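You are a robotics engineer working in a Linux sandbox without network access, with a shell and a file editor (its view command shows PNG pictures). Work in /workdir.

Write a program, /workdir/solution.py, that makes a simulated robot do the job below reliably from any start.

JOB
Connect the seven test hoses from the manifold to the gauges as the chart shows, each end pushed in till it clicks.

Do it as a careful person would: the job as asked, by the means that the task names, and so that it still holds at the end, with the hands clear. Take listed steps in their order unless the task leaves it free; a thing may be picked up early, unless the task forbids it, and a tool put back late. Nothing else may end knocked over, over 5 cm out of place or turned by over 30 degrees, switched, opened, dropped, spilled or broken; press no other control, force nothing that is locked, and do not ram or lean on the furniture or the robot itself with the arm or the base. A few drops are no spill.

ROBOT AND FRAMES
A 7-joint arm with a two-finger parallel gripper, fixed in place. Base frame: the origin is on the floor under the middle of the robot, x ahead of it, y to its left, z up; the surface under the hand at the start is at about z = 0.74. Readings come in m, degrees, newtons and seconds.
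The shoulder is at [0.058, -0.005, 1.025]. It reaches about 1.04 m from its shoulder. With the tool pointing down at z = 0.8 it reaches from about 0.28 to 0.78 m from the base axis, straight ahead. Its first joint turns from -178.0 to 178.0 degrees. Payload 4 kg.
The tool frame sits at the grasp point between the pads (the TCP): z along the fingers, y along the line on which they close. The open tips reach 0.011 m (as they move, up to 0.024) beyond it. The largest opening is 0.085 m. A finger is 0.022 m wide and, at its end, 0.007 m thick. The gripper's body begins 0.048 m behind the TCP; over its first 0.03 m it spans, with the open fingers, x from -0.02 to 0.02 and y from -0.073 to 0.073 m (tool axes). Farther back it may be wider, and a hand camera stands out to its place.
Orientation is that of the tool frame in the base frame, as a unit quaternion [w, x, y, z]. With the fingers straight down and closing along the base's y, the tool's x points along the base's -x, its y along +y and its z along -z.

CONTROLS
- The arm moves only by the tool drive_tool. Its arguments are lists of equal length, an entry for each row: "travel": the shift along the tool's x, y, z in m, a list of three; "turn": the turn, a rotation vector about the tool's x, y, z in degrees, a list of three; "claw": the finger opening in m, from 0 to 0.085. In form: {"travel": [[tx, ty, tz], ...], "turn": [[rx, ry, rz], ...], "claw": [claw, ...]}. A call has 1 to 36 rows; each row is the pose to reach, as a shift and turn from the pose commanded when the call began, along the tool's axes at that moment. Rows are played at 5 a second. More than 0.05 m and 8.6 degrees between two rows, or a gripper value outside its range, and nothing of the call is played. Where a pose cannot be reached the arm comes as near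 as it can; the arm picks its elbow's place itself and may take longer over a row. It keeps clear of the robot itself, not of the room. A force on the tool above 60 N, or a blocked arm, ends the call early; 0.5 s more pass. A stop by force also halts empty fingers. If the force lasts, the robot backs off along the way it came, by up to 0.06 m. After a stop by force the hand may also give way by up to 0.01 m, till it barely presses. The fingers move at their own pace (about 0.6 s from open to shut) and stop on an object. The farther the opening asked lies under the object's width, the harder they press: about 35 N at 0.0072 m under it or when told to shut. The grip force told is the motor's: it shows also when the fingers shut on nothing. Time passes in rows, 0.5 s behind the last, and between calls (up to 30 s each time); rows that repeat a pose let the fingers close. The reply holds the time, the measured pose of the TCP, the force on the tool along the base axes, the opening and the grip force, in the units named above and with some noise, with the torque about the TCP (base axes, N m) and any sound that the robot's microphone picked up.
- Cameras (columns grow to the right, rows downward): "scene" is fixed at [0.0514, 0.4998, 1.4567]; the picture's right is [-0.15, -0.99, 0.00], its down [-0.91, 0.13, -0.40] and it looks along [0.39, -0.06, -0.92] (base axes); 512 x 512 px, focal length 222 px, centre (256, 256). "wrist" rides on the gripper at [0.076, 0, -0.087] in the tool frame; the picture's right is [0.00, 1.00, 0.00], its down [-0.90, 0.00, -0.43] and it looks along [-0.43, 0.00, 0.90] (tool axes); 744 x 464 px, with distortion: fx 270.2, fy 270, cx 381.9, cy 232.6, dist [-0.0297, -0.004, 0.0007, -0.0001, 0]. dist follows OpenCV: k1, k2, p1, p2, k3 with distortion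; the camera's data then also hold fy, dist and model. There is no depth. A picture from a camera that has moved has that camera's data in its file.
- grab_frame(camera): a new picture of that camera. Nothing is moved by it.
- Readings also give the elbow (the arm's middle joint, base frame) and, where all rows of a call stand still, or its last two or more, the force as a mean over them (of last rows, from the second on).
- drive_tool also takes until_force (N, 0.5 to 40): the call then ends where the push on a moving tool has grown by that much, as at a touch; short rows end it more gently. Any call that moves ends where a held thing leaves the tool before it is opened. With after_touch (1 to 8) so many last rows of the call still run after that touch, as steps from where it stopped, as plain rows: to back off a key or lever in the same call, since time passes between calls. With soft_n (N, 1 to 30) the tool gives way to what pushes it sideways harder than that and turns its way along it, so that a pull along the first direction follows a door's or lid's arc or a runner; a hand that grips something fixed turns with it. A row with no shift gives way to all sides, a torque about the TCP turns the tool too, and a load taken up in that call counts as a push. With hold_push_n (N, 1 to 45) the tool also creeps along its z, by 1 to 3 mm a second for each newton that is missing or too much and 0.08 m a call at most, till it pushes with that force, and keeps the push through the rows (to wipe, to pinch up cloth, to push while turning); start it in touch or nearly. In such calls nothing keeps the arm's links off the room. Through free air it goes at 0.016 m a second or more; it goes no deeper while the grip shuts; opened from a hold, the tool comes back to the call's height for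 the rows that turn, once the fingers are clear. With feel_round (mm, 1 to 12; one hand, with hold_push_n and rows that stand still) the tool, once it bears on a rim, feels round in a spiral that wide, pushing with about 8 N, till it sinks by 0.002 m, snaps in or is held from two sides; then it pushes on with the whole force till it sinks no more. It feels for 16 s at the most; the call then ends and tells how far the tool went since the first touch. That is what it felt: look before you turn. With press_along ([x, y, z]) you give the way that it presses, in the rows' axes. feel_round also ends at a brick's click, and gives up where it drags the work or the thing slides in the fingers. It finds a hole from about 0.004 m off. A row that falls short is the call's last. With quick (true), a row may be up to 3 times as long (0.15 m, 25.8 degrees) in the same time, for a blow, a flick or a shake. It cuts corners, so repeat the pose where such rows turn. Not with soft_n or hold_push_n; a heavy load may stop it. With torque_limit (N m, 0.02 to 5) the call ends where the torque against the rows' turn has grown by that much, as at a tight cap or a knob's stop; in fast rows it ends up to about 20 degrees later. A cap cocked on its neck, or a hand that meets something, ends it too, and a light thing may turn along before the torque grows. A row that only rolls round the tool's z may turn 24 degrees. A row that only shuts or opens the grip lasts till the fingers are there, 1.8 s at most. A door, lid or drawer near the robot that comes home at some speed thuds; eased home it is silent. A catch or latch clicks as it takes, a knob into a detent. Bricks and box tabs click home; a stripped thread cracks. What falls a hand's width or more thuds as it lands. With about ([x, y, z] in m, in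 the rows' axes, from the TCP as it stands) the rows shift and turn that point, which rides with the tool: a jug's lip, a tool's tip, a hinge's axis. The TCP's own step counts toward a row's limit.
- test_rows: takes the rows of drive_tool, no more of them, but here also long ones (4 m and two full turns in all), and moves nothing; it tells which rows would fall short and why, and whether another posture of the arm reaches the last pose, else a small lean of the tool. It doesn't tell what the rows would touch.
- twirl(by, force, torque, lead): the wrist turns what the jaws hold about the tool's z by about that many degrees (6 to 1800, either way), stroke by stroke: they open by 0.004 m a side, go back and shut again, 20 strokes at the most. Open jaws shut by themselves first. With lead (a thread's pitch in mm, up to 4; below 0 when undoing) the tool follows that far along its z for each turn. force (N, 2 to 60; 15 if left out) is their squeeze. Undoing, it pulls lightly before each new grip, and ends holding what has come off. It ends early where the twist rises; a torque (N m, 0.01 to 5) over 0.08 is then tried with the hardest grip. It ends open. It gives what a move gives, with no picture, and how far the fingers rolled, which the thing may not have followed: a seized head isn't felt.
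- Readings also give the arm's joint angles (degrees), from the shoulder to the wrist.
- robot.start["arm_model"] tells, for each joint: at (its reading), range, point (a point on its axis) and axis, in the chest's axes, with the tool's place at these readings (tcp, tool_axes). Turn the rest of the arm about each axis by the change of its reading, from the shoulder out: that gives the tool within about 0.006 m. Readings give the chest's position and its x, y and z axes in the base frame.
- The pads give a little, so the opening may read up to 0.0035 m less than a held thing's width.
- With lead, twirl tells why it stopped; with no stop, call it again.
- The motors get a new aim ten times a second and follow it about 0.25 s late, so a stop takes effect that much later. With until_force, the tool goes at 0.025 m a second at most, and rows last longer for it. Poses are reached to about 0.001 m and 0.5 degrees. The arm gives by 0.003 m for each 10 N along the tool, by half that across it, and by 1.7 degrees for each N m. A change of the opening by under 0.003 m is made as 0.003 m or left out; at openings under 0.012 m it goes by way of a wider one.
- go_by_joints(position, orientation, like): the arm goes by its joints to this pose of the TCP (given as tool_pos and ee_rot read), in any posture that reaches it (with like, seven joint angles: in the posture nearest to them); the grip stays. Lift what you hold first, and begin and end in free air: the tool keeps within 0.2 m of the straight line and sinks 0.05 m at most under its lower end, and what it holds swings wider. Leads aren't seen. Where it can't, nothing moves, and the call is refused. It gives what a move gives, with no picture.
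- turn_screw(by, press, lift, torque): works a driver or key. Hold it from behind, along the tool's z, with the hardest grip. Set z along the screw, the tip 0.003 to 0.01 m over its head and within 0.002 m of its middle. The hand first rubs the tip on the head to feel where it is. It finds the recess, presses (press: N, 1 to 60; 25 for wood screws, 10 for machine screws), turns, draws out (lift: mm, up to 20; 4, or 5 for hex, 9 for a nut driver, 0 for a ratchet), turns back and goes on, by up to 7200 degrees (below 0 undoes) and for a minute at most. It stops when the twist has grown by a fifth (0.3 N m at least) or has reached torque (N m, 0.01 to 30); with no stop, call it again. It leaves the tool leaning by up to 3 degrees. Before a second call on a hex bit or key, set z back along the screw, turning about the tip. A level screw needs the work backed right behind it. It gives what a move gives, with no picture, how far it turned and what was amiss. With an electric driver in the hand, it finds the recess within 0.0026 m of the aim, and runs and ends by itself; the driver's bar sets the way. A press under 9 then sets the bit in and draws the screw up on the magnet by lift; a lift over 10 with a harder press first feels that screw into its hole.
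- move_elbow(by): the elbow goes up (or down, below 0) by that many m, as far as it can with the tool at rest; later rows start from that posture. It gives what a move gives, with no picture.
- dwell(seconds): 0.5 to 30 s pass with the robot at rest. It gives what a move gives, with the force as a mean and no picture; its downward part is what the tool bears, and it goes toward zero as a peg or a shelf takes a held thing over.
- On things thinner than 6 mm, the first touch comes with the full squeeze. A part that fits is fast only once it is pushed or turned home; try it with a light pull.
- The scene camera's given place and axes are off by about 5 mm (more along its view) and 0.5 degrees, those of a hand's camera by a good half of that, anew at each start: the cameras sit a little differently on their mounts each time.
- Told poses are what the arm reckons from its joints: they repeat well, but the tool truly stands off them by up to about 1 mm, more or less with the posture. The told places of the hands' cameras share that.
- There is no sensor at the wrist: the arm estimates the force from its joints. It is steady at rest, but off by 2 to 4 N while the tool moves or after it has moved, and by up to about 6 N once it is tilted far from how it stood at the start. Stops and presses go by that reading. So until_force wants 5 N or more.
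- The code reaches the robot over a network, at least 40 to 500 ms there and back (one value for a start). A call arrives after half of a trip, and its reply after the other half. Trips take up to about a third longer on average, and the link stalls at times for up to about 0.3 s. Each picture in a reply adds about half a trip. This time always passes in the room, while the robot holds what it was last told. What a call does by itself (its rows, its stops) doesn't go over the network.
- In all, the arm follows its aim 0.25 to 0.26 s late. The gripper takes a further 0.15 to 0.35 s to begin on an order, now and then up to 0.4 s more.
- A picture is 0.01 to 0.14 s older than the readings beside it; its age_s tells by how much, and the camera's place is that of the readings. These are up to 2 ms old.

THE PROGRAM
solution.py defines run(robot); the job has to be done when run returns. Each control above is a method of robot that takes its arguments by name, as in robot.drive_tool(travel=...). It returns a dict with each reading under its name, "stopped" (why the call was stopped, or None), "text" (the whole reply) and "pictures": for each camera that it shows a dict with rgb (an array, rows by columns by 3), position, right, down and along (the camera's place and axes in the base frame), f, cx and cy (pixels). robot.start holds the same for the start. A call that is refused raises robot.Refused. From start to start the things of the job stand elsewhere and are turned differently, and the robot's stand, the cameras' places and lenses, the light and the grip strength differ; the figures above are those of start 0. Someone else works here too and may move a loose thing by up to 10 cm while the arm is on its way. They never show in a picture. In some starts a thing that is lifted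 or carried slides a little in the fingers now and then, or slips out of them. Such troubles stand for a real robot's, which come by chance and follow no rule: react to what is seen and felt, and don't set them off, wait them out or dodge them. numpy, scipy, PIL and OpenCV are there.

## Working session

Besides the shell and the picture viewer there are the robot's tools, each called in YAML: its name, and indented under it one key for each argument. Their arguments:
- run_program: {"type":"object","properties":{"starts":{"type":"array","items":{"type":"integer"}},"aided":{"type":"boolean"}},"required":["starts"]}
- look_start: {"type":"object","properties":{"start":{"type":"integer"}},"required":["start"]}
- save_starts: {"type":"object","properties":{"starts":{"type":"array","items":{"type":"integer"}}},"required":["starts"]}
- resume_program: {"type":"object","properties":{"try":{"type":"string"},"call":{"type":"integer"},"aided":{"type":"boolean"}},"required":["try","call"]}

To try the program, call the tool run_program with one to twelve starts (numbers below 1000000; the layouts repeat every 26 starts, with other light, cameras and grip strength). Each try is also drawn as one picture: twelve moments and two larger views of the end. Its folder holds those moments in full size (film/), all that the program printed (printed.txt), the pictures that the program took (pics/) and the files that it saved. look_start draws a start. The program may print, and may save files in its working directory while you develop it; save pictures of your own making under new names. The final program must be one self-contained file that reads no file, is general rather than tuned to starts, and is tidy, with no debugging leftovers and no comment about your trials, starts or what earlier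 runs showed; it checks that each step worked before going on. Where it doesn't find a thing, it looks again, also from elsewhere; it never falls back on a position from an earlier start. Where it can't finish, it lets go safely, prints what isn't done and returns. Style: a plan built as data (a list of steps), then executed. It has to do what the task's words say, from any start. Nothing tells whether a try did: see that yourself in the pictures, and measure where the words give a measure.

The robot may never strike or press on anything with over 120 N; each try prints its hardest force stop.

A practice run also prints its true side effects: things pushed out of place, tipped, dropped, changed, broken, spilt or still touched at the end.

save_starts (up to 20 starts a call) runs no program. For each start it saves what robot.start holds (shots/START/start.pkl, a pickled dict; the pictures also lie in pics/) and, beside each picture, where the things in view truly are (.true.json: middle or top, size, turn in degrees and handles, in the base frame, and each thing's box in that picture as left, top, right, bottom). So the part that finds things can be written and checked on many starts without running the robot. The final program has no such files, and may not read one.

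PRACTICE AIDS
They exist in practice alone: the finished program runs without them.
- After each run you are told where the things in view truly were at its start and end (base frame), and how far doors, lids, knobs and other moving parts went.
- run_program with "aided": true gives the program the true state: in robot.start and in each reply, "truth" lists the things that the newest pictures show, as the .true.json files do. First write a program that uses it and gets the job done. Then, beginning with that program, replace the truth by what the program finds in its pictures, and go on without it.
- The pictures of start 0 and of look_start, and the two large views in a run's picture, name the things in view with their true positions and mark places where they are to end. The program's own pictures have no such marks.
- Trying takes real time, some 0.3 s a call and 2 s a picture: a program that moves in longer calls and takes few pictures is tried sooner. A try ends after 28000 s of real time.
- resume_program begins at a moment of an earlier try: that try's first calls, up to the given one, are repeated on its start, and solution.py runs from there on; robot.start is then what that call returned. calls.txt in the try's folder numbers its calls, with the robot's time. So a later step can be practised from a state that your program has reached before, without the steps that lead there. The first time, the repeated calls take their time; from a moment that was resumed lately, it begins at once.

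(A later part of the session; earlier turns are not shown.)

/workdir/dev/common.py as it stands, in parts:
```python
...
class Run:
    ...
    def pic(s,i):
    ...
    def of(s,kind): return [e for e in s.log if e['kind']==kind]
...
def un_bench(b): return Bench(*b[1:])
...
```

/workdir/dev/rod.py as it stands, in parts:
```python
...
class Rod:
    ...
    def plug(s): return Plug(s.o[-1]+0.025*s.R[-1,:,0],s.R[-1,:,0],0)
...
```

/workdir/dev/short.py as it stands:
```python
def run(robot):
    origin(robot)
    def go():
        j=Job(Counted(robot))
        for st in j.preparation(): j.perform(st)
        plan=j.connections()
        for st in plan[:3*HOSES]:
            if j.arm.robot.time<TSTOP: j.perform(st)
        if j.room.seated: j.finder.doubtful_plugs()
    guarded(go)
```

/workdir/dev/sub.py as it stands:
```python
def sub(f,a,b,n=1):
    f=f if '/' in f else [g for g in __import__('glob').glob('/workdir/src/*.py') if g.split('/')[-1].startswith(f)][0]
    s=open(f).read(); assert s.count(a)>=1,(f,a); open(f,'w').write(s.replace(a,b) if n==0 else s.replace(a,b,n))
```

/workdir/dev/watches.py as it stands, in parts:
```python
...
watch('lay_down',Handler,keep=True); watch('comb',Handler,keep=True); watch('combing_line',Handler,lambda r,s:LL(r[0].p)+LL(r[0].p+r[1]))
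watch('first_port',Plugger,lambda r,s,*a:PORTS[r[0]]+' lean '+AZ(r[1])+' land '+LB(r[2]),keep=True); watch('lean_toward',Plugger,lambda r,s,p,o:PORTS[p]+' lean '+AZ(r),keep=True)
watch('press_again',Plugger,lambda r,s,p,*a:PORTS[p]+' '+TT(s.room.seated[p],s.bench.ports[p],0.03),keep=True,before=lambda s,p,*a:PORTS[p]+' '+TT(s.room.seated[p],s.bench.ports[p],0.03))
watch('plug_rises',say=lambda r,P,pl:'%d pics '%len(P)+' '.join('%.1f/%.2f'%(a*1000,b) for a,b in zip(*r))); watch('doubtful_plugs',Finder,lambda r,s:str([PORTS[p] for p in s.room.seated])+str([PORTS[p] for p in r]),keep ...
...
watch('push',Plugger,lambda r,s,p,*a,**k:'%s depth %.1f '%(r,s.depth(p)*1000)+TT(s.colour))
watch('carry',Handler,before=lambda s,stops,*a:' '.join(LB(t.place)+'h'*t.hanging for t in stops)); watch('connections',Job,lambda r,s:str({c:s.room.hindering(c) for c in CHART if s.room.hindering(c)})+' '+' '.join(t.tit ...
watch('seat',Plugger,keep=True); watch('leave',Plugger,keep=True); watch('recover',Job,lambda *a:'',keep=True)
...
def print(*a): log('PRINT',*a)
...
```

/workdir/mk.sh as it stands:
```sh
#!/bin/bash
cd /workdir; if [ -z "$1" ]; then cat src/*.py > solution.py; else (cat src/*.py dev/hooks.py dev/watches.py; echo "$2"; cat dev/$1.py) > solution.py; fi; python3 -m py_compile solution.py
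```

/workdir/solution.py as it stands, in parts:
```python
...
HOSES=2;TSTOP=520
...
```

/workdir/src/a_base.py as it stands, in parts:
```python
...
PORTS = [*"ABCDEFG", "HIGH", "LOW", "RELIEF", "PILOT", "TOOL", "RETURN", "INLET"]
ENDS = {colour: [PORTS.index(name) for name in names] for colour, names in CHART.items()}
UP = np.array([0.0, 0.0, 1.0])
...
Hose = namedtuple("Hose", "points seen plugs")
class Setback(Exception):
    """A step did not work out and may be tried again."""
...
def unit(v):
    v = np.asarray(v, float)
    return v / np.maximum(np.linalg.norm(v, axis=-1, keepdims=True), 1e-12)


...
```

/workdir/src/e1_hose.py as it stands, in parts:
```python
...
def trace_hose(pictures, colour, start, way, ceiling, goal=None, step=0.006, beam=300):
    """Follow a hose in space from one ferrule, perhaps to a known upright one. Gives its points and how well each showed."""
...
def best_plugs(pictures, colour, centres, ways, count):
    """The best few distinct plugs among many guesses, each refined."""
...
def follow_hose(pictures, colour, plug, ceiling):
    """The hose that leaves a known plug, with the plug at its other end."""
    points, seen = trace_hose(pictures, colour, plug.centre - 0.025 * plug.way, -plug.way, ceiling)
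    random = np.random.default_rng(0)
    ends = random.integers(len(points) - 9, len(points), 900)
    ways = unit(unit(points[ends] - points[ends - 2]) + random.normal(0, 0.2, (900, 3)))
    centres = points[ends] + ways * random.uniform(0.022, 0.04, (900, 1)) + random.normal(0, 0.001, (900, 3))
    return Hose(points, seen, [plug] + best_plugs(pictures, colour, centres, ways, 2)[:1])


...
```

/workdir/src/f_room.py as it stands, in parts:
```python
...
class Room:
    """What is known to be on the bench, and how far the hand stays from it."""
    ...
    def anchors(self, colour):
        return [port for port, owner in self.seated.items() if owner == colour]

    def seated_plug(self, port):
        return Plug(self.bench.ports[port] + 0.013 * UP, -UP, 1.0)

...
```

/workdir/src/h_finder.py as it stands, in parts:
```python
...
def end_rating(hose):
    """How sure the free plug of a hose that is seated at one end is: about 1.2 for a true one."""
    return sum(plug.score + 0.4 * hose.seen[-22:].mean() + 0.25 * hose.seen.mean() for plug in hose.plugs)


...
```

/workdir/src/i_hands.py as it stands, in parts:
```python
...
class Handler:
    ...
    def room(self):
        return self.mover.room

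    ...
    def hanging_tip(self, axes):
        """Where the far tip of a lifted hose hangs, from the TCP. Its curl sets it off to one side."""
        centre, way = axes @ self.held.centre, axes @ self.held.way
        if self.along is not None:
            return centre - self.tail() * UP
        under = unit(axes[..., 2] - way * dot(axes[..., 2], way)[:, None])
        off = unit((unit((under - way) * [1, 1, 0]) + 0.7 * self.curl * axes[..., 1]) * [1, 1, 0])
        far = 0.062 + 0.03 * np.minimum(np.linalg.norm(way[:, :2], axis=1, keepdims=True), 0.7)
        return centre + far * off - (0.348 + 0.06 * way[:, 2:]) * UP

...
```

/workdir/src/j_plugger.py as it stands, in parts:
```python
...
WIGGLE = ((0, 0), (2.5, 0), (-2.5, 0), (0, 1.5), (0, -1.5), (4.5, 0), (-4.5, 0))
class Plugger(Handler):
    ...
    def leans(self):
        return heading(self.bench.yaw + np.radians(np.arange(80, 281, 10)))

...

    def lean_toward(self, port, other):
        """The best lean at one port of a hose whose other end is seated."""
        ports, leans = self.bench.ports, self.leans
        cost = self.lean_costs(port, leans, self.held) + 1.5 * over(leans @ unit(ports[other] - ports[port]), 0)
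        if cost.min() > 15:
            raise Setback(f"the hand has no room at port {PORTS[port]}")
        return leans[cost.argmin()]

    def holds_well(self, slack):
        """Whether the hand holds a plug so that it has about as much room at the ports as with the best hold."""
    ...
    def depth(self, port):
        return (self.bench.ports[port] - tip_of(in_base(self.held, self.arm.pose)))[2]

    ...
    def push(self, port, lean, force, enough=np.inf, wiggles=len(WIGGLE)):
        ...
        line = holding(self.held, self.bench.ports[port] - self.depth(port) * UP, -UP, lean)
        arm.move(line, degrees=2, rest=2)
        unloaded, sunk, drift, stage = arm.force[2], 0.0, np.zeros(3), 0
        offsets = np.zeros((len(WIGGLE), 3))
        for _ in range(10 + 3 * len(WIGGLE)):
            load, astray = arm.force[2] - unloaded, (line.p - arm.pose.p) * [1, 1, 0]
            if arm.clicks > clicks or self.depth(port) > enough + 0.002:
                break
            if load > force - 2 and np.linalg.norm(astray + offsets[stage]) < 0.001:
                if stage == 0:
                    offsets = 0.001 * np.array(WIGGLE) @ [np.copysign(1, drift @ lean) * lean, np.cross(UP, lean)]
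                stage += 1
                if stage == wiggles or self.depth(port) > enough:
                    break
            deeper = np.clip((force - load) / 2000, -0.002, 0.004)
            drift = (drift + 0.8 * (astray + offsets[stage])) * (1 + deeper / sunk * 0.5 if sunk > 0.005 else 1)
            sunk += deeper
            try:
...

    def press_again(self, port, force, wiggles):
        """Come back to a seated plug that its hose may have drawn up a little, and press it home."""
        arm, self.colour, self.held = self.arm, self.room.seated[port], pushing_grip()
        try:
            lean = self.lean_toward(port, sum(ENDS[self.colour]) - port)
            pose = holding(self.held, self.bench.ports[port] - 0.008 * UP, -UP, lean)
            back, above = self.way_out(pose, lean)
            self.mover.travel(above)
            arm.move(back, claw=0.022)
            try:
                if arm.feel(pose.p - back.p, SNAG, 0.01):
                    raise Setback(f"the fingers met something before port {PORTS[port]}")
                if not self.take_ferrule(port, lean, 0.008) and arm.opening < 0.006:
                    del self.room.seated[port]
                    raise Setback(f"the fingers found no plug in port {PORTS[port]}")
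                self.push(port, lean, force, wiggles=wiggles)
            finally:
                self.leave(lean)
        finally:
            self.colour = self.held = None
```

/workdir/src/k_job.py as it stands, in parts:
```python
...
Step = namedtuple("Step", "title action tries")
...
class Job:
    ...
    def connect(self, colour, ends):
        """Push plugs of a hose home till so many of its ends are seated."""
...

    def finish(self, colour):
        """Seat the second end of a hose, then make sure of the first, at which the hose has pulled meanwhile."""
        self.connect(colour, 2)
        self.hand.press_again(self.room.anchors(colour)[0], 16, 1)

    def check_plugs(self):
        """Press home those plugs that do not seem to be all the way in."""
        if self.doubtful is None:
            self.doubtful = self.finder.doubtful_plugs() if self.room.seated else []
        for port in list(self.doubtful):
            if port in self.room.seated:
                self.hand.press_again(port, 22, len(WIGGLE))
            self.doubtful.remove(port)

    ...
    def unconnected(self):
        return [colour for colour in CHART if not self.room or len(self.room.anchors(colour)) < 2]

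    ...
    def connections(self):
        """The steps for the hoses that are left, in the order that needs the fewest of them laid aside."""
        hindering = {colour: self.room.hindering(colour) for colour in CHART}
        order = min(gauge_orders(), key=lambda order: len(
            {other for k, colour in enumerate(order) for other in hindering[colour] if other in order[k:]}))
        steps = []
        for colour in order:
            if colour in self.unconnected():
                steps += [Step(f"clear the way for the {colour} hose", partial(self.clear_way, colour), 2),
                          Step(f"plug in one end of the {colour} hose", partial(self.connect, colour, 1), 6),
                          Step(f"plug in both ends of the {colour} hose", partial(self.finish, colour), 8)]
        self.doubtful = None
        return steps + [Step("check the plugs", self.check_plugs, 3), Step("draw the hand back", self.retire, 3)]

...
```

```bash
cd /workdir && export OMP_NUM_THREADS=1 OPENBLAS_NUM_THREADS=1; cat > /tmp/e.py <<'E'
exec(open('dev/sub.py').read())
sub('i','''        off = unit((unit((under - way) * [1, 1, 0]) + 0.7 * self.curl * axes[..., 1]) * [1, 1, 0])
        far = 0.062 + 0.03 * np.minimum(np.linalg.norm(way[:, :2], axis=1, keepdims=True), 0.7)
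        return centre + far * off - (0.348 + 0.06 * way[:, 2:]) * UP''','''        off = unit((0.22 * under - way + 0.12 * self.curl * axes[..., 1]) * [1, 1, 0])
        far = 0.049 + 0.035 * np.linalg.norm(way[:, :2], axis=1, keepdims=True)
        return centre + far * off - (0.345 + 0.058 * way[:, 2:]) * UP''')
sub('j','''                break
            if load > force - 2''','''                break
            if self.depth(port) > (0.0135 if load < 5 else 0.019):
                self.room.seated.pop(port, None)
                raise Setback(f"the plug is not in port {PORTS[port]}")
            if load > force - 2''')
sub('e1','''    """The hose that leaves a known plug, with the plug at its other end."""
    points, seen = trace_hose(pictures, colour, plug.centre - 0.025 * plug.way, -plug.way, ceiling)
    random = np.random.default_rng(0)
    ends = random.integers(len(points) - 9, len(points), 900)
    ways = unit(unit(points[ends] - points[ends - 2]) + random.normal(0, 0.2, (900, 3)))
    centres = points[ends] + ways * random.uniform(0.022, 0.04, (900, 1)) + random.normal(0, 0.001, (900, 3))
    return Hose(points, seen, [plug] + best_plugs(pictures, colour, centres, ways, 2)[:1])
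''','''    """The hose that leaves a known plug, with the plug at its other end: in line with it, or else behind a kink."""
    points, seen = trace_hose(pictures, colour, plug.centre - 0.025 * plug.way, -plug.way, ceiling)
    random, plugs = np.random.default_rng(0), []
    for count, kink, doubt, kept in ((900, 0.2, 0.001, 2), (5000, 1.0, 0.003, 4)):
        ends = random.integers(len(points) - 9, len(points), count)
        ways = unit(unit(points[ends] - points[ends - 2]) + random.normal(0, kink, (count, 3)))
        centres = points[ends] + ways * random.uniform(0.022, 0.04, (count, 1)) + random.normal(0, doubt, (count, 3))
        plugs = sorted(plugs + best_plugs(pictures, colour, centres, ways, kept), key=lambda plug: -plug.score)[:1]
        if plugs and plugs[0].score > 0.55 or seen.mean() < 0.45:
            break
    return Hose(points, seen, [plug] + plugs)
''')
E
python3 /tmp/e.py; cat > /tmp/g.py <<'E'
exec(open('/workdir/dev/common.py').read())
R=Run('033_start9')
for e in R.of('free_ends'):
    if not 186<e['call']<290: continue
    P,col,port=e['args']; P=[R.pic(i) for i in P]
    s=[x for x in R.of('state') if x['call']<=e['call']][-1]['state']; b=un_bench(s['bench'])
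    T=[np.array(t['centre']) for p in P for t in (R.meta[p.index]['truth'] or []) if t['name']==f'{col} hose plug']; T=[t for t in T if np.linalg.norm(t-b.ports[port])>0.03][-1]
    t=time.time(); h=follow_hose(P,col,Room(b).seated_plug(port),0.13); pl=h.plugs[1]
    print(e['call'],len(P),'%.1fs'%(time.time()-t),'score %.2f err %.0f'%(pl.score,1000*np.linalg.norm(pl.centre-T)),'rating %.2f'%end_rating(h._replace(plugs=[pl])),'min d %.0f at %d'%(1000*np.linalg.norm(h.points-T,axis=1).min(),np.linalg.norm(h.points-T,axis=1).argmin()), 'end d %.0f'%(1000*np.linalg.norm(h.points[-1]-T)))
E
python3 /tmp/g.py
```

```text
190 2 1.2s score 0.67 err 2 rating 1.09 min d 15 at 56 end d 15
194 4 1.8s score 0.59 err 1 rating 1.02 min d 24 at 56 end d 24
198 6 2.5s score 0.60 err 1 rating 1.07 min d 22 at 56 end d 22
202 6 2.6s score 0.60 err 1 rating 1.02 min d 30 at 56 end d 30
219 2 1.0s score 0.50 err 17 rating 0.90 min d 33 at 56 end d 33
223 4 1.8s score 0.43 err 16 rating 0.87 min d 33 at 56 end d 33
227 6 2.9s score 0.56 err 2 rating 1.02 min d 27 at 56 end d 27
231 6 2.8s score 0.56 err 0 rating 0.98 min d 22 at 56 end d 22
248 2 1.0s score 0.58 err 20 rating 0.99 min d 28 at 56 end d 28
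252 4 1.9s score 0.60 err 3 rating 1.06 min d 21 at 56 end d 21
256 6 2.9s score 0.58 err 3 rating 1.05 min d 27 at 56 end d 27
260 6 2.8s score 0.63 err 2 rating 1.09 min d 28 at 56 end d 28
277 2 1.0s score 0.55 err 32 rating 0.97 min d 23 at 56 end d 23
281 4 1.8s score 0.58 err 2 rating 1.06 min d 27 at 56 end d 27
285 6 2.9s score 0.58 err 1 rating 1.08 min d 27 at 56 end d 27
289 6 1.1s score 0.57 err 1 rating 1.06 min d 18 at 56 end d 18
```

```bash
cd /workdir && export OMP_NUM_THREADS=1 OPENBLAS_NUM_THREADS=1; cat dev/fake.py | head -70; time python3 dev/fake.py 016_start23 | tail -3
```

```text
# offline planner test with a kinematic stand-in for the robot; usage: fake.py RUN
import os,sys; os.makedirs('/tmp/fake'+sys.argv[1],exist_ok=True); os.chdir('/tmp/fake'+sys.argv[1])
exec(open('/workdir/dev/common.py').read())
for _f in ('hooks','watches'): exec(compile(open(f'/workdir/dev/{_f}.py').read(),_f,'exec'))
import builtins
name=sys.argv[1]; start=int(name.split('start')[1])
st=pickle.load(open(f'/workdir/shots/{start%26}/start.pkl','rb'))
class Fake:
    class Refused(Exception): pass
    def __init__(s):
        s.start=st; s.k=Kinematics(st); s.pose=read_pose(st); s.q=np.radians(st['joint angles']); s.o=0.085; s.t=0; s.heard=''; s.F=0
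        pic=Picture(st['pictures']['wrist']); s.eye=Pose(s.pose.R.T@(pic.told.p-s.pose.p),s.pose.R.T@pic.told.R)
    def rep(s,short=False):
        x,y,z,w=Rotation.from_matrix(s.pose.R).as_quat(); h=s.heard; s.heard=''
        return {'time':round(s.t,1),'tool_pos':s.pose.p.tolist(),'ee_rot':[w,x,y,z],'joint angles':np.degrees(s.q).tolist(),'wrist_force':[0,0,0],'opening':s.o,'grip_force':5,'stopped':None,'text':h+('\nout of reach' if short else '')}
    def drive_tool(s,travel,turn,claw,**k):
        s.t+=0.2*len(travel)+0.9
        s.pose=Pose(s.pose.p+s.pose.R@travel[-1],s.pose.R@Rotation.from_rotvec(turn[-1],degrees=True).as_matrix())
        assert len(travel)<=36; T=np.vstack([[0,0,0],travel]); W=Rotation.from_rotvec(np.vstack([[0,0,0],turn]),degrees=True); assert np.linalg.norm(np.diff(T,axis=0),axis=1).max()<0.05 and np.degrees((W[:-1].inv()*W[1:]).magnitude()).max()<8.6
        if 'until_force' in k: s.t+=max(0,np.linalg.norm(np.diff(T,axis=0),axis=1).sum()/0.025-0.2*len(travel))
        q,ok=s.k.solve(s.pose.p[None],s.pose.R[None],0); s.q=q[0]
        if claw[-1]>0: s.o=claw[-1]
        elif s.o>0.0177 or s.o>0.016: s.o=0.0093 if abs(s.o-0.022)<1e-6 else 0.003 if s.thin else 0.0176
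        return s.rep(not ok[0])
    def go_by_joints(s,position,orientation,like):
        w,x,y,z=orientation; s.pose=Pose(np.array(position),Rotation.from_quat([x,y,z,w]).as_matrix())
        s.t+=abs(np.radians(like)-s.q).max()/np.radians(20)+1; s.q=np.radians(like); return s.rep()
    def dwell(s,seconds): s.t+=seconds; return s.rep()
    def grab_frame(s,camera):
        d=dict(st['pictures']['wrist']); R=s.pose.R@s.eye.R; s.t+=0.5
        d.update(position=s.pose.p+s.pose.R@s.eye.p,right=R[:,0],down=R[:,1],along=R[:,2]); return {'text':'','pictures':{'wrist':d}}
fake=Fake(); job=Job(Counted(fake)); R=Run(name)
job.mover.room=Room(un_bench(R.of('survey')[0]['bench'])) if 'bench' in R.of('survey')[0] else None
if job.room is None:
    s=[e for e in R.of('state') if e['state']['hoses']][0]['state']; job.mover.room=Room(un_bench(s['bench'])); job.room.hoses={c:un_hose(h) for c,h in s['hoses'].items()}
else:
    job.room.hoses={c:un_hose(v[0][0]) for c,v in pickle.load(open('/workdir/v/survey.pkl','rb'))[name].items()}
def find_hose(pictures,colour,bench,*a):
    h=job.room.hoses[colour]
    if not h.plugs:
        w=unit((h.points[-1]-h.points[0])*[1,1,0]); c=h.points[-1]*[1,1,0]+0.7475*UP; pts=np.linspace(c-0.025*w,c-0.25*w,57)
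        h=Hose(pts,np.ones(len(pts)),[Plug(c,w,0.8),Plug(pts[-1]-0.025*w,-w,0.8)])
    return Hose(h.points,np.ones(len(h.points)),h.plugs)
def follow_hose(pictures,colour,plug,ceiling):
    h=job.room.hoses[colour]; w=unit((h.points[-1]-h.points[0])*[1,1,0])
    return Hose(h.points,np.ones(len(h.points)),[plug]+(h.plugs or [Plug(h.points[-1]*[1,1,0]+0.748*UP+0.025*w,w,0.8)]))
find_plugs=lambda *a:[]
fit_plug=lambda pictures,colour,guess,*a:guess
fit_held=lambda pictures,guess,pivot:guess._replace(score=0.7)
spot_port=lambda *a:None
plug_rises=lambda P,pl:(np.array([0.003*(k%5==0) for k in range(len(pl))]),np.ones(len(pl))*(log('PICS',len(P)) or 1))
Finder.refresh=lambda *a:None
_pick=Handler.pick
def pick(self,c,ch,P): fake.thin=ch.along is not None; return _pick(self,c,ch,P)
Handler.pick=pick
_push=Plugger.push
def push(self,port,lean,force,*a,**k):
    if force>15: self.arm.move(holding(self.held,self.bench.ports[port]-0.012*UP,-UP,lean)); return True
    return _push(self,port,lean,force,*a)
Plugger.push=push
def go():
    for step in job.connections(): job.perform(step)
guarded(go)
assert b'__main__' not in open('log.pkl','rb').read()
seated 14 t 1770.9 calls 685
real	0m37.776s
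user	0m37.359s
sys	0m0.286s
```

```bash
cd /workdir && export OMP_NUM_THREADS=1 OPENBLAS_NUM_THREADS=1; cat > /tmp/e.py <<'E'
exec(open('dev/sub.py').read())
sub('k','''    def finish(self, colour):
        """Seat the second end of a hose, then make sure of the first, at which the hose has pulled meanwhile."""
        self.connect(colour, 2)
        self.hand.press_again(self.room.anchors(colour)[0], 16, 1)
''','''    def make_sure(self, colour):
        """Press on the end of a hose that was seated first, since the hose has pulled at it meanwhile."""
        if self.setbacks:
            self.connect(colour, 2)
        if colour not in self.unconnected():
            self.hand.press_again(self.room.anchors(colour)[0], 16, 1, 3 * self.setbacks)
''')
sub('k','''partial(self.finish, colour), 8)]''','''partial(self.connect, colour, 2), 8),
                          Step(f"make sure of the {colour} hose", partial(self.make_sure, colour), 3)]''')
sub('k','''self.hand.press_again(port, 22, len(WIGGLE))''','''self.hand.press_again(port, 22, len(WIGGLE), 3 * self.setbacks)''')
sub('j','''    def press_again(self, port, force, wiggles):''','''    def press_again(self, port, force, wiggles, chance):''')
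sub('j','''self.lean_toward(port, sum(ENDS[self.colour]) - port)''','''self.lean_toward(port, sum(ENDS[self.colour]) - port, chance)''')
sub('j','''    def lean_toward(self, port, other):''','''    def lean_toward(self, port, other, chance=0):''')
sub('j','''        return leans[cost.argmin()]

    def holds_well''','''        return leans[(cost + chance * self.random.random(len(cost))).argmin()]

    def holds_well''')
sub('dev/watches.py','r[:-2:3]','r[:-2:4]')
sub('dev/watches.py',"lambda r,s,p,o:PORTS","lambda r,s,p,*a:PORTS")
sub('dev/short.py','3*HOSES','4*HOSES')
E
python3 /tmp/e.py; python3 dev/fake.py 016_start25 | tail -3; ./mk.sh full "TMAX=3000"
```

```text
seated 14 t 1457.2 calls 596
```

run_program:
  starts: [1,3,4,6,7,10,13,16,17,19,24,25]
  aided: true

```text
start 1: the program ran to its end; ended at 3895 s after 1769 calls; force stops 0; side effects: none; picture: runs/034_start1/film.png
truly, at the start (base frame, m): red test hose middle [0.438, 0.192, 0.743]; red hose plug middle [0.341, 0.226, 0.747], turned 163.0 degrees; red hose plug middle [0.379, 0.238, 0.747], turned 51.0 degrees; blue test hose middle [0.067, 0.56, 0.743]; blue hose plug middle [0.15, 0.492, 0.747], turned 152.0 degrees; blue hose plug middle [0.169, 0.527, 0.747], turned 160.0 degrees; yellow test hose middle [0.714, 0.259, 0.743]; yellow hose plug middle [0.64, 0.338, 0.747], turned 126.0 degrees; yellow hose plug middle [0.674, 0.359, 0.747], turned 122.0 degrees; green test hose middle [0.14, 0.733, 0.743]; green hose plug middle [0.237, 0.684, 0.747], turned 167.0 degrees; green hose plug middle [0.248, 0.722, 0.747], turned 162.0 degrees; white test hose middle [0.49, 0.072, 0.743]; white hose plug middle [0.41, 0.144, 0.747], turned 131.0 degrees; white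 hose plug middle [0.442, 0.168, 0.747], turned 117.0 degrees; orange test hose middle [0.041, 0.682, 0.743]
truly, at the end (base frame, m): red test hose middle [0.293, 0.519, 0.818]; red hose plug middle [0.384, 0.534, 0.797], turned -34.0 degrees; red hose plug middle [0.341, 0.471, 0.757], turned 101.0 degrees; blue test hose middle [0.344, 0.515, 0.845]; blue hose plug middle [0.321, 0.598, 0.795], turned 94.0 degrees; blue hose plug middle [0.262, 0.474, 0.795], turned -147.0 degrees; yellow test hose middle [0.397, 0.413, 0.838]; yellow hose plug middle [0.293, 0.442, 0.795], turned 22.0 degrees; yellow hose plug middle [0.449, 0.471, 0.795], turned -63.0 degrees; green test hose middle [0.333, 0.457, 0.856]; green hose plug middle [0.325, 0.41, 0.796], turned -156.0 degrees; green hose plug middle [0.353, 0.566, 0.795], turned 165.0 degrees; white test hose middle [0.413, 0.353, 0.805]; white hose plug middle [0.415, 0.432, 0.749], turned 5.0 degrees; white hose plug middle [0.381, 0.439, 0.752], turned 30.0 degrees; orange test hose middle [0.368, 0.436, 0.867]
seated 11 t 3895.2 calls 1769

start 3: the program ran to its end; ended at 2510 s after 1039 calls; force stops 0; side effects: none; picture: runs/034_start3/film.png
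truly, at the start (base frame, m): red test hose middle [0.553, 0.101, 0.743]; red hose plug middle [0.467, 0.167, 0.747], turned 128.0 degrees; red hose plug middle [0.497, 0.194, 0.747], turned 122.0 degrees; blue test hose middle [0.079, 0.504, 0.743]; blue hose plug middle [0.129, 0.408, 0.747], turned 129.0 degrees; blue hose plug middle [0.16, 0.433, 0.747], turned 137.0 degrees; yellow test hose middle [0.696, 0.218, 0.746]; yellow hose plug middle [0.643, 0.309, 0.747], turned 87.0 degrees; yellow hose plug middle [0.676, 0.326, 0.747], turned 146.0 degrees; green test hose middle [0.233, 0.695, 0.743]; green hose plug middle [0.314, 0.623, 0.747], turned 153.0 degrees; green hose plug middle [0.335, 0.658, 0.747], turned 148.0 degrees; white test hose middle [0.471, 0.069, 0.743]; white hose plug middle [0.377, 0.12, 0.747], turned 147.0 degrees; white hose plug middle [0.402, 0.151, 0.747], turned 137.0 degrees; orange test hose middle [0.168, 0.588, 0.743]
truly, at the end (base frame, m): red test hose middle [0.33, 0.404, 0.839]; red hose plug middle [0.23, 0.435, 0.795], turned 33.0 degrees; red hose plug middle [0.385, 0.463, 0.795], turned -106.0 degrees; blue test hose middle [0.34, 0.467, 0.845]; blue hose plug middle [0.322, 0.527, 0.795], turned 95.0 degrees; blue hose plug middle [0.262, 0.403, 0.795], turned -156.0 degrees; yellow test hose middle [0.38, 0.373, 0.831]; yellow hose plug middle [0.449, 0.399, 0.795], turned 174.0 degrees; yellow hose plug middle [0.293, 0.371, 0.796], turned -107.0 degrees; green test hose middle [0.332, 0.416, 0.81]; green hose plug middle [0.325, 0.34, 0.795], turned -170.0 degrees; green hose plug middle [0.354, 0.495, 0.795], turned 140.0 degrees; white test hose middle [0.425, 0.377, 0.843]; white hose plug middle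 [0.512, 0.336, 0.797], turned 169.0 degrees; white hose plug middle [0.357, 0.308, 0.796], turned 2.0 degrees; orange test hose middle [0.45, 0.354, 0.857]
seated 14 t 2509.3 calls 1039

start 4: the program ran to its end; ended at 2345 s after 913 calls; force stops 0; side effects: none; picture: runs/034_start4/film.png
truly, at the start (base frame, m): red test hose middle [0.538, 0.251, 0.747]; red hose plug middle [0.47, 0.324, 0.747], turned 39.0 degrees; red hose plug middle [0.498, 0.353, 0.747], turned 119.0 degrees; blue test hose middle [0.007, 0.619, 0.743]; blue hose plug middle [0.05, 0.52, 0.747], turned 125.0 degrees; blue hose plug middle [0.083, 0.543, 0.747], turned -171.0 degrees; yellow test hose middle [0.724, 0.342, 0.743]; yellow hose plug middle [0.618, 0.363, 0.747], turned 162.0 degrees; yellow hose plug middle [0.633, 0.4, 0.747], turned 158.0 degrees; green test hose middle [0.214, 0.754, 0.743]; green hose plug middle [0.276, 0.665, 0.747], turned 139.0 degrees; green hose plug middle [0.304, 0.694, 0.747], turned 134.0 degrees; white test hose middle [0.529, 0.121, 0.743]; white hose plug middle [0.422, 0.132, 0.747], turned 168.0 degrees; white hose plug middle [0.433, 0.171, 0.747], turned 162.0 degrees; orange test hose middle [0.119, 0.528, 0.743]
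truly, at the end (base frame, m): red test hose middle [0.313, 0.482, 0.822]; red hose plug middle [0.385, 0.534, 0.795], turned -125.0 degrees; red hose plug middle [0.231, 0.506, 0.795], turned -103.0 degrees; blue test hose middle [0.343, 0.512, 0.848]; blue hose plug middle [0.322, 0.597, 0.795], turned -172.0 degrees; blue hose plug middle [0.261, 0.474, 0.795], turned -142.0 degrees; yellow test hose middle [0.378, 0.5, 0.818]; yellow hose plug middle [0.294, 0.443, 0.795], turned 149.0 degrees; yellow hose plug middle [0.449, 0.47, 0.795], turned -81.0 degrees; green test hose middle [0.314, 0.487, 0.84]; green hose plug middle [0.325, 0.41, 0.795], turned -161.0 degrees; green hose plug middle [0.354, 0.566, 0.795], turned 118.0 degrees; white test hose middle [0.432, 0.445, 0.851]; white hose plug middle [0.512, 0.407, 0.795], turned 140.0 degrees; white hose plug middle [0.357, 0.379, 0.795], turned 6.0 degrees; orange test hose middle [0.362, 0.442, 0.84]
seated 14 t 2344.2 calls 913

start 6: the program ran to its end; ended at 2175 s after 952 calls; force stops 0; side effects: none; picture: runs/034_start6/film.png
truly, at the start (base frame, m): red test hose middle [0.516, 0.271, 0.743]; red hose plug middle [0.411, 0.284, 0.747], turned 171.0 degrees; red hose plug middle [0.442, 0.309, 0.747], turned 86.0 degrees; blue test hose middle [0.131, 0.633, 0.743]; blue hose plug middle [0.195, 0.546, 0.747], turned 137.0 degrees; blue hose plug middle [0.222, 0.576, 0.747], turned 145.0 degrees; yellow test hose middle [0.752, 0.375, 0.743]; yellow hose plug middle [0.655, 0.423, 0.747], turned 147.0 degrees; yellow hose plug middle [0.679, 0.455, 0.747], turned 143.0 degrees; green test hose middle [0.215, 0.808, 0.745]; green hose plug middle [0.3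, 0.743, 0.747], turned 94.0 degrees; green hose plug middle [0.319, 0.779, 0.747], turned 93.0 degrees; white test hose middle [0.63, 0.174, 0.743]; white hose plug middle [0.531, 0.214, 0.747], turned 151.0 degrees; white hose plug middle [0.552, 0.248, 0.747], turned 135.0 degrees; orange test hose middle [0.192, 0.769, 0.745]
truly, at the end (base frame, m): red test hose middle [0.397, 0.607, 0.82]; red hose plug middle [0.301, 0.576, 0.795], turned -11.0 degrees; red hose plug middle [0.456, 0.605, 0.795], turned -106.0 degrees; blue test hose middle [0.402, 0.599, 0.833]; blue hose plug middle [0.332, 0.545, 0.795], turned -132.0 degrees; blue hose plug middle [0.392, 0.668, 0.795], turned -99.0 degrees; yellow test hose middle [0.431, 0.539, 0.873]; yellow hose plug middle [0.52, 0.541, 0.795], turned -63.0 degrees; yellow hose plug middle [0.364, 0.513, 0.795], turned -171.0 degrees; green test hose middle [0.458, 0.543, 0.859]; green hose plug middle [0.424, 0.637, 0.795], turned 122.0 degrees; green hose plug middle [0.396, 0.481, 0.795], turned -101.0 degrees; white test hose middle [0.514, 0.429, 0.849]; white hose plug middle [0.428, 0.449, 0.795], turned 103.0 degrees; white hose plug middle [0.583, 0.478, 0.795], turned 72.0 degrees; orange test hose middle [0.513, 0.474, 0.866]
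seated 14 t 2175.0 calls 952

start 7: the program ran to its end; ended at 1894 s after 841 calls; force stops 0; side effects: none; picture: runs/034_start7/film.png
truly, at the start (base frame, m): red test hose middle [0.599, 0.1, 0.743]; red hose plug middle [0.556, 0.2, 0.747], turned 107.0 degrees; blue test hose middle [0.084, 0.594, 0.743]; blue hose plug middle [0.093, 0.486, 0.747], turned 111.0 degrees; blue hose plug middle [0.131, 0.498, 0.747], turned 115.0 degrees; yellow test hose middle [0.777, 0.313, 0.743]; yellow hose plug middle [0.67, 0.323, 0.747], turned 167.0 degrees; green test hose middle [0.24, 0.778, 0.743]; green hose plug middle [0.26, 0.671, 0.747], turned 115.0 degrees; green hose plug middle [0.297, 0.686, 0.747], turned 110.0 degrees; white test hose middle [0.549, 0.049, 0.743]; white hose plug middle [0.451, 0.094, 0.747], turned 151.0 degrees; white hose plug middle [0.474, 0.126, 0.747], turned 141.0 degrees; orange test hose middle [0.101, 0.672, 0.745]; orange hose plug middle [0.145, 0.574, 0.748], turned -55.0 degrees; orange hose plug middle [0.179, 0.597, 0.747], turned 59.0 degrees
truly, at the end (base frame, m): red test hose middle [0.365, 0.44, 0.838]; red hose plug middle [0.265, 0.47, 0.795], turned 25.0 degrees; red hose plug middle [0.42, 0.499, 0.795], turned -108.0 degrees; blue test hose middle [0.361, 0.484, 0.869]; blue hose plug middle [0.297, 0.438, 0.795], turned -155.0 degrees; blue hose plug middle [0.357, 0.562, 0.795], turned 136.0 degrees; yellow test hose middle [0.43, 0.374, 0.832]; yellow hose plug middle [0.329, 0.407, 0.795], turned 13.0 degrees; yellow hose plug middle [0.484, 0.435, 0.795], turned -89.0 degrees; green test hose middle [0.413, 0.428, 0.849]; green hose plug middle [0.36, 0.375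, 0.795], turned -167.0 degrees; green hose plug middle [0.389, 0.53, 0.795], turned 178.0 degrees; white test hose middle [0.471, 0.384, 0.866]; white hose plug middle [0.392, 0.343, 0.795], turned 97.0 degrees; white hose plug middle [0.548, 0.372, 0.795], turned 43.0 degrees; orange test hose middle [0.395, 0.397, 0.849]
seated 14 t 1893.8 calls 841

start 10: the program ran to its end; ended at 3029 s after 1220 calls; force stops 0; side effects: none; picture: runs/034_start10/film.png
truly, at the start (base frame, m): red test hose middle [0.423, 0.172, 0.743]; red hose plug middle [0.315, 0.171, 0.747], turned 160.0 degrees; red hose plug middle [0.321, 0.211, 0.747], turned 153.0 degrees; blue test hose middle [0.067, 0.478, 0.743]; blue hose plug middle [0.139, 0.398, 0.747], turned 141.0 degrees; blue hose plug middle [0.163, 0.43, 0.747], turned 148.0 degrees; yellow test hose middle [0.693, 0.279, 0.743]; yellow hose plug middle [0.588, 0.302, 0.747], turned 160.0 degrees; yellow hose plug middle [0.603, 0.339, 0.747], turned 157.0 degrees; green test hose middle [0.203, 0.776, 0.743]; green hose plug middle [0.258, 0.683, 0.747], turned 135.0 degrees; green hose plug middle [0.288, 0.71, 0.747], turned 130.0 degrees; white test hose middle [0.517, 0.116, 0.745]; white hose plug middle [0.424, 0.171, 0.748], turned -42.0 degrees; white hose plug middle [0.456, 0.206, 0.748], turned -46.0 degrees; orange test hose middle [0.035, 0.56, 0.743]
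truly, at the end (base frame, m): red test hose middle [0.291, 0.449, 0.819]; red hose plug middle [0.194, 0.47, 0.795], turned 57.0 degrees; red hose plug middle [0.35, 0.499, 0.795], turned -136.0 degrees; blue test hose middle [0.288, 0.485, 0.869]; blue hose plug middle [0.226, 0.438, 0.795], turned -142.0 degrees; blue hose plug middle [0.286, 0.562, 0.795], turned 177.0 degrees; yellow test hose middle [0.358, 0.377, 0.835]; yellow hose plug middle [0.258, 0.407, 0.795], turned -7.0 degrees; yellow hose plug middle [0.414, 0.435, 0.795], turned 7.0 degrees; green test hose middle [0.287, 0.456, 0.822]; green hose plug middle [0.29, 0.375, 0.795], turned -167.0 degrees; green hose plug middle [0.318, 0.53, 0.795], turned 111.0 degrees; white test hose middle [0.398, 0.409, 0.833]; white hose plug middle [0.322, 0.344, 0.796], turned -10.0 degrees; white hose plug middle [0.477, 0.372, 0.795], turned -36.0 degrees; orange test hose middle [0.332, 0.401, 0.839]
seated 14 t 3028.5 calls 1220

start 13: the program ran to its end; ended at 2017 s after 863 calls; force stops 0; side effects: none; picture: runs/034_start13/film.png
truly, at the start (base frame, m): red test hose middle [0.572, 0.091, 0.743]; red hose plug middle [0.477, 0.142, 0.747], turned 137.0 degrees; red hose plug middle [0.503, 0.173, 0.747], turned 131.0 degrees; blue test hose middle [0.101, 0.501, 0.743]; blue hose plug middle [0.139, 0.4, 0.747], turned 122.0 degrees; blue hose plug middle [0.173, 0.421, 0.747], turned 130.0 degrees; yellow test hose middle [0.706, 0.177, 0.743]; yellow hose plug middle [0.637, 0.26, 0.747], turned 123.0 degrees; yellow hose plug middle [0.672, 0.28, 0.747], turned 119.0 degrees; green test hose middle [0.254, 0.714, 0.743]; green hose plug middle [0.265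, 0.606, 0.747], turned 110.0 degrees; green hose plug middle [0.303, 0.618, 0.747], turned 105.0 degrees; white test hose middle [0.4, 0.101, 0.743]; white hose plug middle [0.338, 0.188, 0.747], turned 120.0 degrees; white hose plug middle [0.374, 0.205, 0.747], turned 111.0 degrees; orange test hose middle [0.13, 0.595, 0.743]
truly, at the end (base frame, m): red test hose middle [0.331, 0.407, 0.849]; red hose plug middle [0.23, 0.435, 0.795], turned 16.0 degrees; red hose plug middle [0.385, 0.463, 0.795], turned -111.0 degrees; blue test hose middle [0.331, 0.449, 0.863]; blue hose plug middle [0.262, 0.403, 0.795], turned -154.0 degrees; blue hose plug middle [0.321, 0.527, 0.795], turned 123.0 degrees; yellow test hose middle [0.391, 0.34, 0.839]; yellow hose plug middle [0.293, 0.371, 0.795], turned 15.0 degrees; yellow hose plug middle [0.449, 0.4, 0.795], turned -60.0 degrees; green test hose middle [0.32, 0.406, 0.837]; green hose plug middle [0.325, 0.339, 0.796], turned -150.0 degrees; green hose plug middle [0.353, 0.495, 0.795], turned 134.0 degrees; white test hose middle [0.447, 0.36, 0.843]; white hose plug middle [0.513, 0.336, 0.795], turned 46.0 degrees; white hose plug middle [0.357, 0.307, 0.795], turned -3.0 degrees; orange test hose middle [0.35, 0.359, 0.833]
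seated 14 t 2016.7 calls 863

start 16: the program ran to its end; ended at 3380 s after 1534 calls; force stops 0; side effects: none; picture: runs/034_start16/film.png
truly, at the start (base frame, m): red test hose middle [0.167, -0.338, 0.743]; red hose plug middle [0.265, -0.292, 0.747], turned 12.0 degrees; red hose plug middle [0.275, -0.331, 0.747], turned -43.0 degrees; blue test hose middle [0.54, -0.028, 0.743]; blue hose plug middle [0.473, -0.112, 0.747], turned 63.0 degrees; blue hose plug middle [0.509, -0.131, 0.747], turned 70.0 degrees; yellow test hose middle [0.296, -0.673, 0.743]; yellow hose plug middle [0.372, -0.596, 0.747], turned 38.0 degrees; yellow hose plug middle [0.395, -0.629, 0.747], turned 34.0 degrees; green test hose middle [0.858, -0.243, 0.743]; green hose plug middle [0.751, -0.264, 0.747], turned 25.0 degrees; green hose plug middle [0.766, -0.301, 0.747], turned 20.0 degrees; white test hose middle [0.112, -0.448, 0.743]; white hose plug middle [0.193, -0.377, 0.747], turned 37.0 degrees; white hose plug middle [0.213, -0.411, 0.747], turned 28.0 degrees; orange test hose middle [0.685, -0.121, 0.743]
truly, at the end (base frame, m): red test hose middle [0.541, -0.283, 0.805]; red hose plug middle [0.569, -0.35, 0.795], turned -161.0 degrees; red hose plug middle [0.541, -0.195, 0.795], turned -135.0 degrees; blue test hose middle [0.544, -0.23, 0.824]; blue hose plug middle [0.51, -0.227, 0.796], turned 143.0 degrees; blue hose plug middle [0.633, -0.286, 0.795], turned 80.0 degrees; yellow test hose middle [0.451, -0.372, 0.83]; yellow hose plug middle [0.506, -0.413, 0.797], turned -169.0 degrees; green test hose middle [0.528, -0.337, 0.843]; green hose plug middle [0.601, -0.318, 0.795], turned 99.0 degrees; white test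 hose middle [0.383, -0.387, 0.816]; white hose plug middle [0.434, -0.4, 0.751], turned -9.0 degrees; white hose plug middle [0.347, -0.334, 0.785], turned 174.0 degrees; orange test hose middle [0.454, -0.338, 0.847]; orange hose plug middle [0.537, -0.382, 0.795], turned 19.0 degrees; black test hose middle [0.42, -0.456, 0.813]
seated 12 t 3379.7 calls 1534

start 17: the program ran to its end; ended at 3397 s after 1500 calls; force stops 0; side effects: none; picture: runs/034_start17/film.png
truly, at the start (base frame, m): red test hose middle [0.023, -0.476, 0.743]; red hose plug middle [0.13, -0.49, 0.747], turned -45.0 degrees; red hose plug middle [0.118, -0.528, 0.747], turned -26.0 degrees; blue test hose middle [0.72, -0.476, 0.743]; blue hose plug middle [0.642, -0.401, 0.747], turned -33.0 degrees; blue hose plug middle [0.62, -0.435, 0.747], turned -25.0 degrees; yellow test hose middle [0.043, -0.671, 0.743]; yellow hose plug middle [0.15, -0.681, 0.748], turned -15.0 degrees; yellow hose plug middle [0.139, -0.719, 0.747], turned -15.0 degrees; green test hose middle [0.682, -0.711, 0.743]; green hose plug middle [0.576, -0.731, 0.747], turned 25.0 degrees; green hose plug middle [0.591, -0.768, 0.747], turned 20.0 degrees; white test hose middle [0.122, -0.453, 0.748]; white hose plug middle [0.221, -0.416, 0.747], turned -3.0 degrees; white hose plug middle [0.229, -0.455, 0.747], turned 11.0 degrees; orange test hose middle [0.605, -0.544, 0.743]
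truly, at the end (base frame, m): red test hose middle [0.402, -0.566, 0.838]; red hose plug middle [0.495, -0.521, 0.795], turned -127.0 degrees; red hose plug middle [0.405, -0.65, 0.795], turned 170.0 degrees; blue test hose middle [0.44, -0.58, 0.883]; blue hose plug middle [0.45, -0.52, 0.795], turned 33.0 degrees; blue hose plug middle [0.495, -0.65, 0.795], turned -87.0 degrees; yellow test hose middle [0.317, -0.579, 0.821]; yellow hose plug middle [0.405, -0.52, 0.795], turned -27.0 degrees; yellow hose plug middle [0.315, -0.65, 0.795], turned 170.0 degrees; green test hose middle [0.358, -0.611, 0.845]; green hose plug middle [0.36, -0.52, 0.795], turned -89.0 degrees; green hose plug middle [0.45, -0.65, 0.795], turned -125.0 degrees; white test hose middle [0.273, -0.571, 0.791]; white hose plug middle [0.315, -0.52, 0.795], turned -9.0 degrees; white hose plug middle [0.302, -0.625, 0.792], turned -26.0 degrees; orange test hose middle [0.251, -0.493, 0.798]
seated 12 t 3397.4 calls 1500

start 19: the program ran to its end; ended at 3022 s after 1177 calls; force stops 0; side effects: none; picture: runs/034_start19/film.png
truly, at the start (base frame, m): red test hose middle [0.595, 0.228, 0.743]; red hose plug middle [0.496, 0.272, 0.747], turned 142.0 degrees; red hose plug middle [0.519, 0.305, 0.747], turned 136.0 degrees; blue test hose middle [-0.038, 0.623, 0.743]; blue hose plug middle [0.057, 0.573, 0.747], turned 165.0 degrees; blue hose plug middle [0.069, 0.611, 0.747], turned -146.0 degrees; yellow test hose middle [0.719, 0.424, 0.743]; yellow hose plug middle [0.627, 0.48, 0.747], turned 142.0 degrees; yellow hose plug middle [0.653, 0.51, 0.747], turned 138.0 degrees; green test hose middle [0.184, 0.763, 0.743]; green hose plug middle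 [0.273, 0.701, 0.747], turned 159.0 degrees; green hose plug middle [0.289, 0.738, 0.748], turned 156.0 degrees; white test hose middle [0.477, 0.177, 0.743]; white hose plug middle [0.391, 0.241, 0.747], turned 138.0 degrees; white hose plug middle [0.42, 0.269, 0.747], turned 129.0 degrees; orange test hose middle [0.09, 0.733, 0.743]
truly, at the end (base frame, m): red test hose middle [0.332, 0.557, 0.818]; red hose plug middle [0.23, 0.576, 0.795], turned 46.0 degrees; red hose plug middle [0.385, 0.605, 0.795], turned -78.0 degrees; blue test hose middle [0.279, 0.494, 0.799]; blue hose plug middle [0.261, 0.545, 0.795], turned -146.0 degrees; blue hose plug middle [0.172, 0.545, 0.748], turned -125.0 degrees; yellow test hose middle [0.402, 0.536, 0.816]; yellow hose plug middle [0.293, 0.513, 0.795], turned 104.0 degrees; yellow hose plug middle [0.449, 0.541, 0.795], turned -78.0 degrees; green test hose middle [0.339, 0.557, 0.81]; green hose plug middle [0.325, 0.481, 0.795], turned -162.0 degrees; green hose plug middle [0.353, 0.637, 0.795], turned 179.0 degrees; white test hose middle [0.44, 0.506, 0.819]; white hose plug middle [0.512, 0.477, 0.795], turned 168.0 degrees; white hose plug middle [0.357, 0.45, 0.795], turned -42.0 degrees; orange test hose middle [0.409, 0.496, 0.842]
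seated 13 t 3021.4 calls 1177

start 24: the program ran to its end; ended at 2361 s after 1068 calls; force stops 0; side effects: none; picture: runs/034_start24/film.png
truly, at the start (base frame, m): red test hose middle [0.282, -0.591, 0.745]; red hose plug middle [0.348, -0.506, 0.748], turned -137.0 degrees; red hose plug middle [0.375, -0.534, 0.748], turned -140.0 degrees; blue test hose middle [0.661, -0.168, 0.743]; blue hose plug middle [0.555, -0.188, 0.747], turned 22.0 degrees; blue hose plug middle [0.57, -0.225, 0.747], turned 30.0 degrees; yellow test hose middle [0.359, -0.696, 0.743]; yellow hose plug middle [0.456, -0.648, 0.747], turned 19.0 degrees; yellow hose plug middle [0.467, -0.686, 0.747], turned 16.0 degrees; green test hose middle [0.856, -0.251, 0.743]; green hose plug middle [0.754, -0.286, 0.747], turned 33.0 degrees; green hose plug middle [0.774, -0.321, 0.747], turned 28.0 degrees; white test hose middle [0.16, -0.492, 0.743]; white hose plug middle [0.256, -0.443, 0.747], turned 15.0 degrees; white hose plug middle [0.268, -0.482, 0.747], turned -37.0 degrees; orange test hose middle [0.805, -0.168, 0.743]
truly, at the end (base frame, m): red test hose middle [0.573, -0.355, 0.839]; red hose plug middle [0.612, -0.266, 0.796], turned -82.0 degrees; red hose plug middle [0.64, -0.42, 0.795], turned -166.0 degrees; blue test hose middle [0.648, -0.3, 0.82]; blue hose plug middle [0.58, -0.297, 0.795], turned 106.0 degrees; blue hose plug middle [0.703, -0.357, 0.795], turned 49.0 degrees; yellow test hose middle [0.523, -0.433, 0.842]; yellow hose plug middle [0.548, -0.329, 0.796], turned -40.0 degrees; yellow hose plug middle [0.577, -0.484, 0.795], turned -178.0 degrees; green test hose middle [0.585, -0.354, 0.847]; green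 hose plug middle [0.516, -0.361, 0.796], turned 114.0 degrees; green hose plug middle [0.672, -0.389, 0.795], turned -17.0 degrees; white test hose middle [0.541, -0.489, 0.847]; white hose plug middle [0.512, -0.548, 0.796], turned 80.0 degrees; white hose plug middle [0.485, -0.393, 0.795], turned -91.0 degrees; orange test hose middle [0.5, -0.453, 0.847]
seated 14 t 2360.4 calls 1068

start 25: the program ran to its end; ended at 2632 s after 1180 calls; force stops 0; side effects: none; picture: runs/034_start25/film.png
truly, at the start (base frame, m): red test hose middle [0.4, -0.177, 0.743]; red hose plug middle [0.321, -0.101, 0.747], turned 121.0 degrees; red hose plug middle [0.355, -0.079, 0.747], turned 126.0 degrees; blue test hose middle [0.302, 0.424, 0.743]; blue hose plug middle [0.307, 0.316, 0.747], turned 104.0 degrees; blue hose plug middle [0.346, 0.326, 0.747], turned 112.0 degrees; yellow test hose middle [0.564, -0.203, 0.743]; yellow hose plug middle [0.646, -0.134, 0.747], turned 36.0 degrees; yellow hose plug middle [0.663, -0.161, 0.747], turned 16.0 degrees; green test hose middle [0.566, 0.405, 0.743]; green hose plug middle [0.552, 0.298, 0.747], turned 97.0 degrees; green hose plug middle [0.592, 0.301, 0.747], turned 92.0 degrees; white test hose middle [0.273, -0.31, 0.743]; white hose plug middle [0.288, -0.204, 0.747], turned 63.0 degrees; white hose plug middle [0.326, -0.217, 0.747], turned 59.0 degrees; orange test hose middle [0.471, 0.406, 0.743]
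truly, at the end (base frame, m): red test hose middle [0.471, 0.104, 0.832]; red hose plug middle [0.42, 0.195, 0.795], turned -26.0 degrees; red hose plug middle [0.55, 0.105, 0.795], turned -165.0 degrees; blue test hose middle [0.499, 0.131, 0.875]; blue hose plug middle [0.55, 0.195, 0.795], turned 78.0 degrees; blue hose plug middle [0.42, 0.15, 0.795], turned -176.0 degrees; yellow test hose middle [0.469, 0.014, 0.839]; yellow hose plug middle [0.421, 0.105, 0.795], turned -46.0 degrees; yellow hose plug middle [0.55, 0.015, 0.795], turned 169.0 degrees; green test hose middle [0.467, 0.107, 0.828]; green hose plug middle [0.42, 0.06, 0.795], turned 139.0 degrees; green hose plug middle [0.55, 0.15, 0.795], turned 79.0 degrees; white test hose middle [0.518, 0.002, 0.815]; white hose plug middle [0.55, -0.075, 0.795], turned 95.0 degrees; white hose plug middle [0.42, 0.015, 0.795], turned -58.0 degrees; orange test hose middle [0.495, 0.017, 0.831]
seated 14 t 2632.3 calls 1180
```

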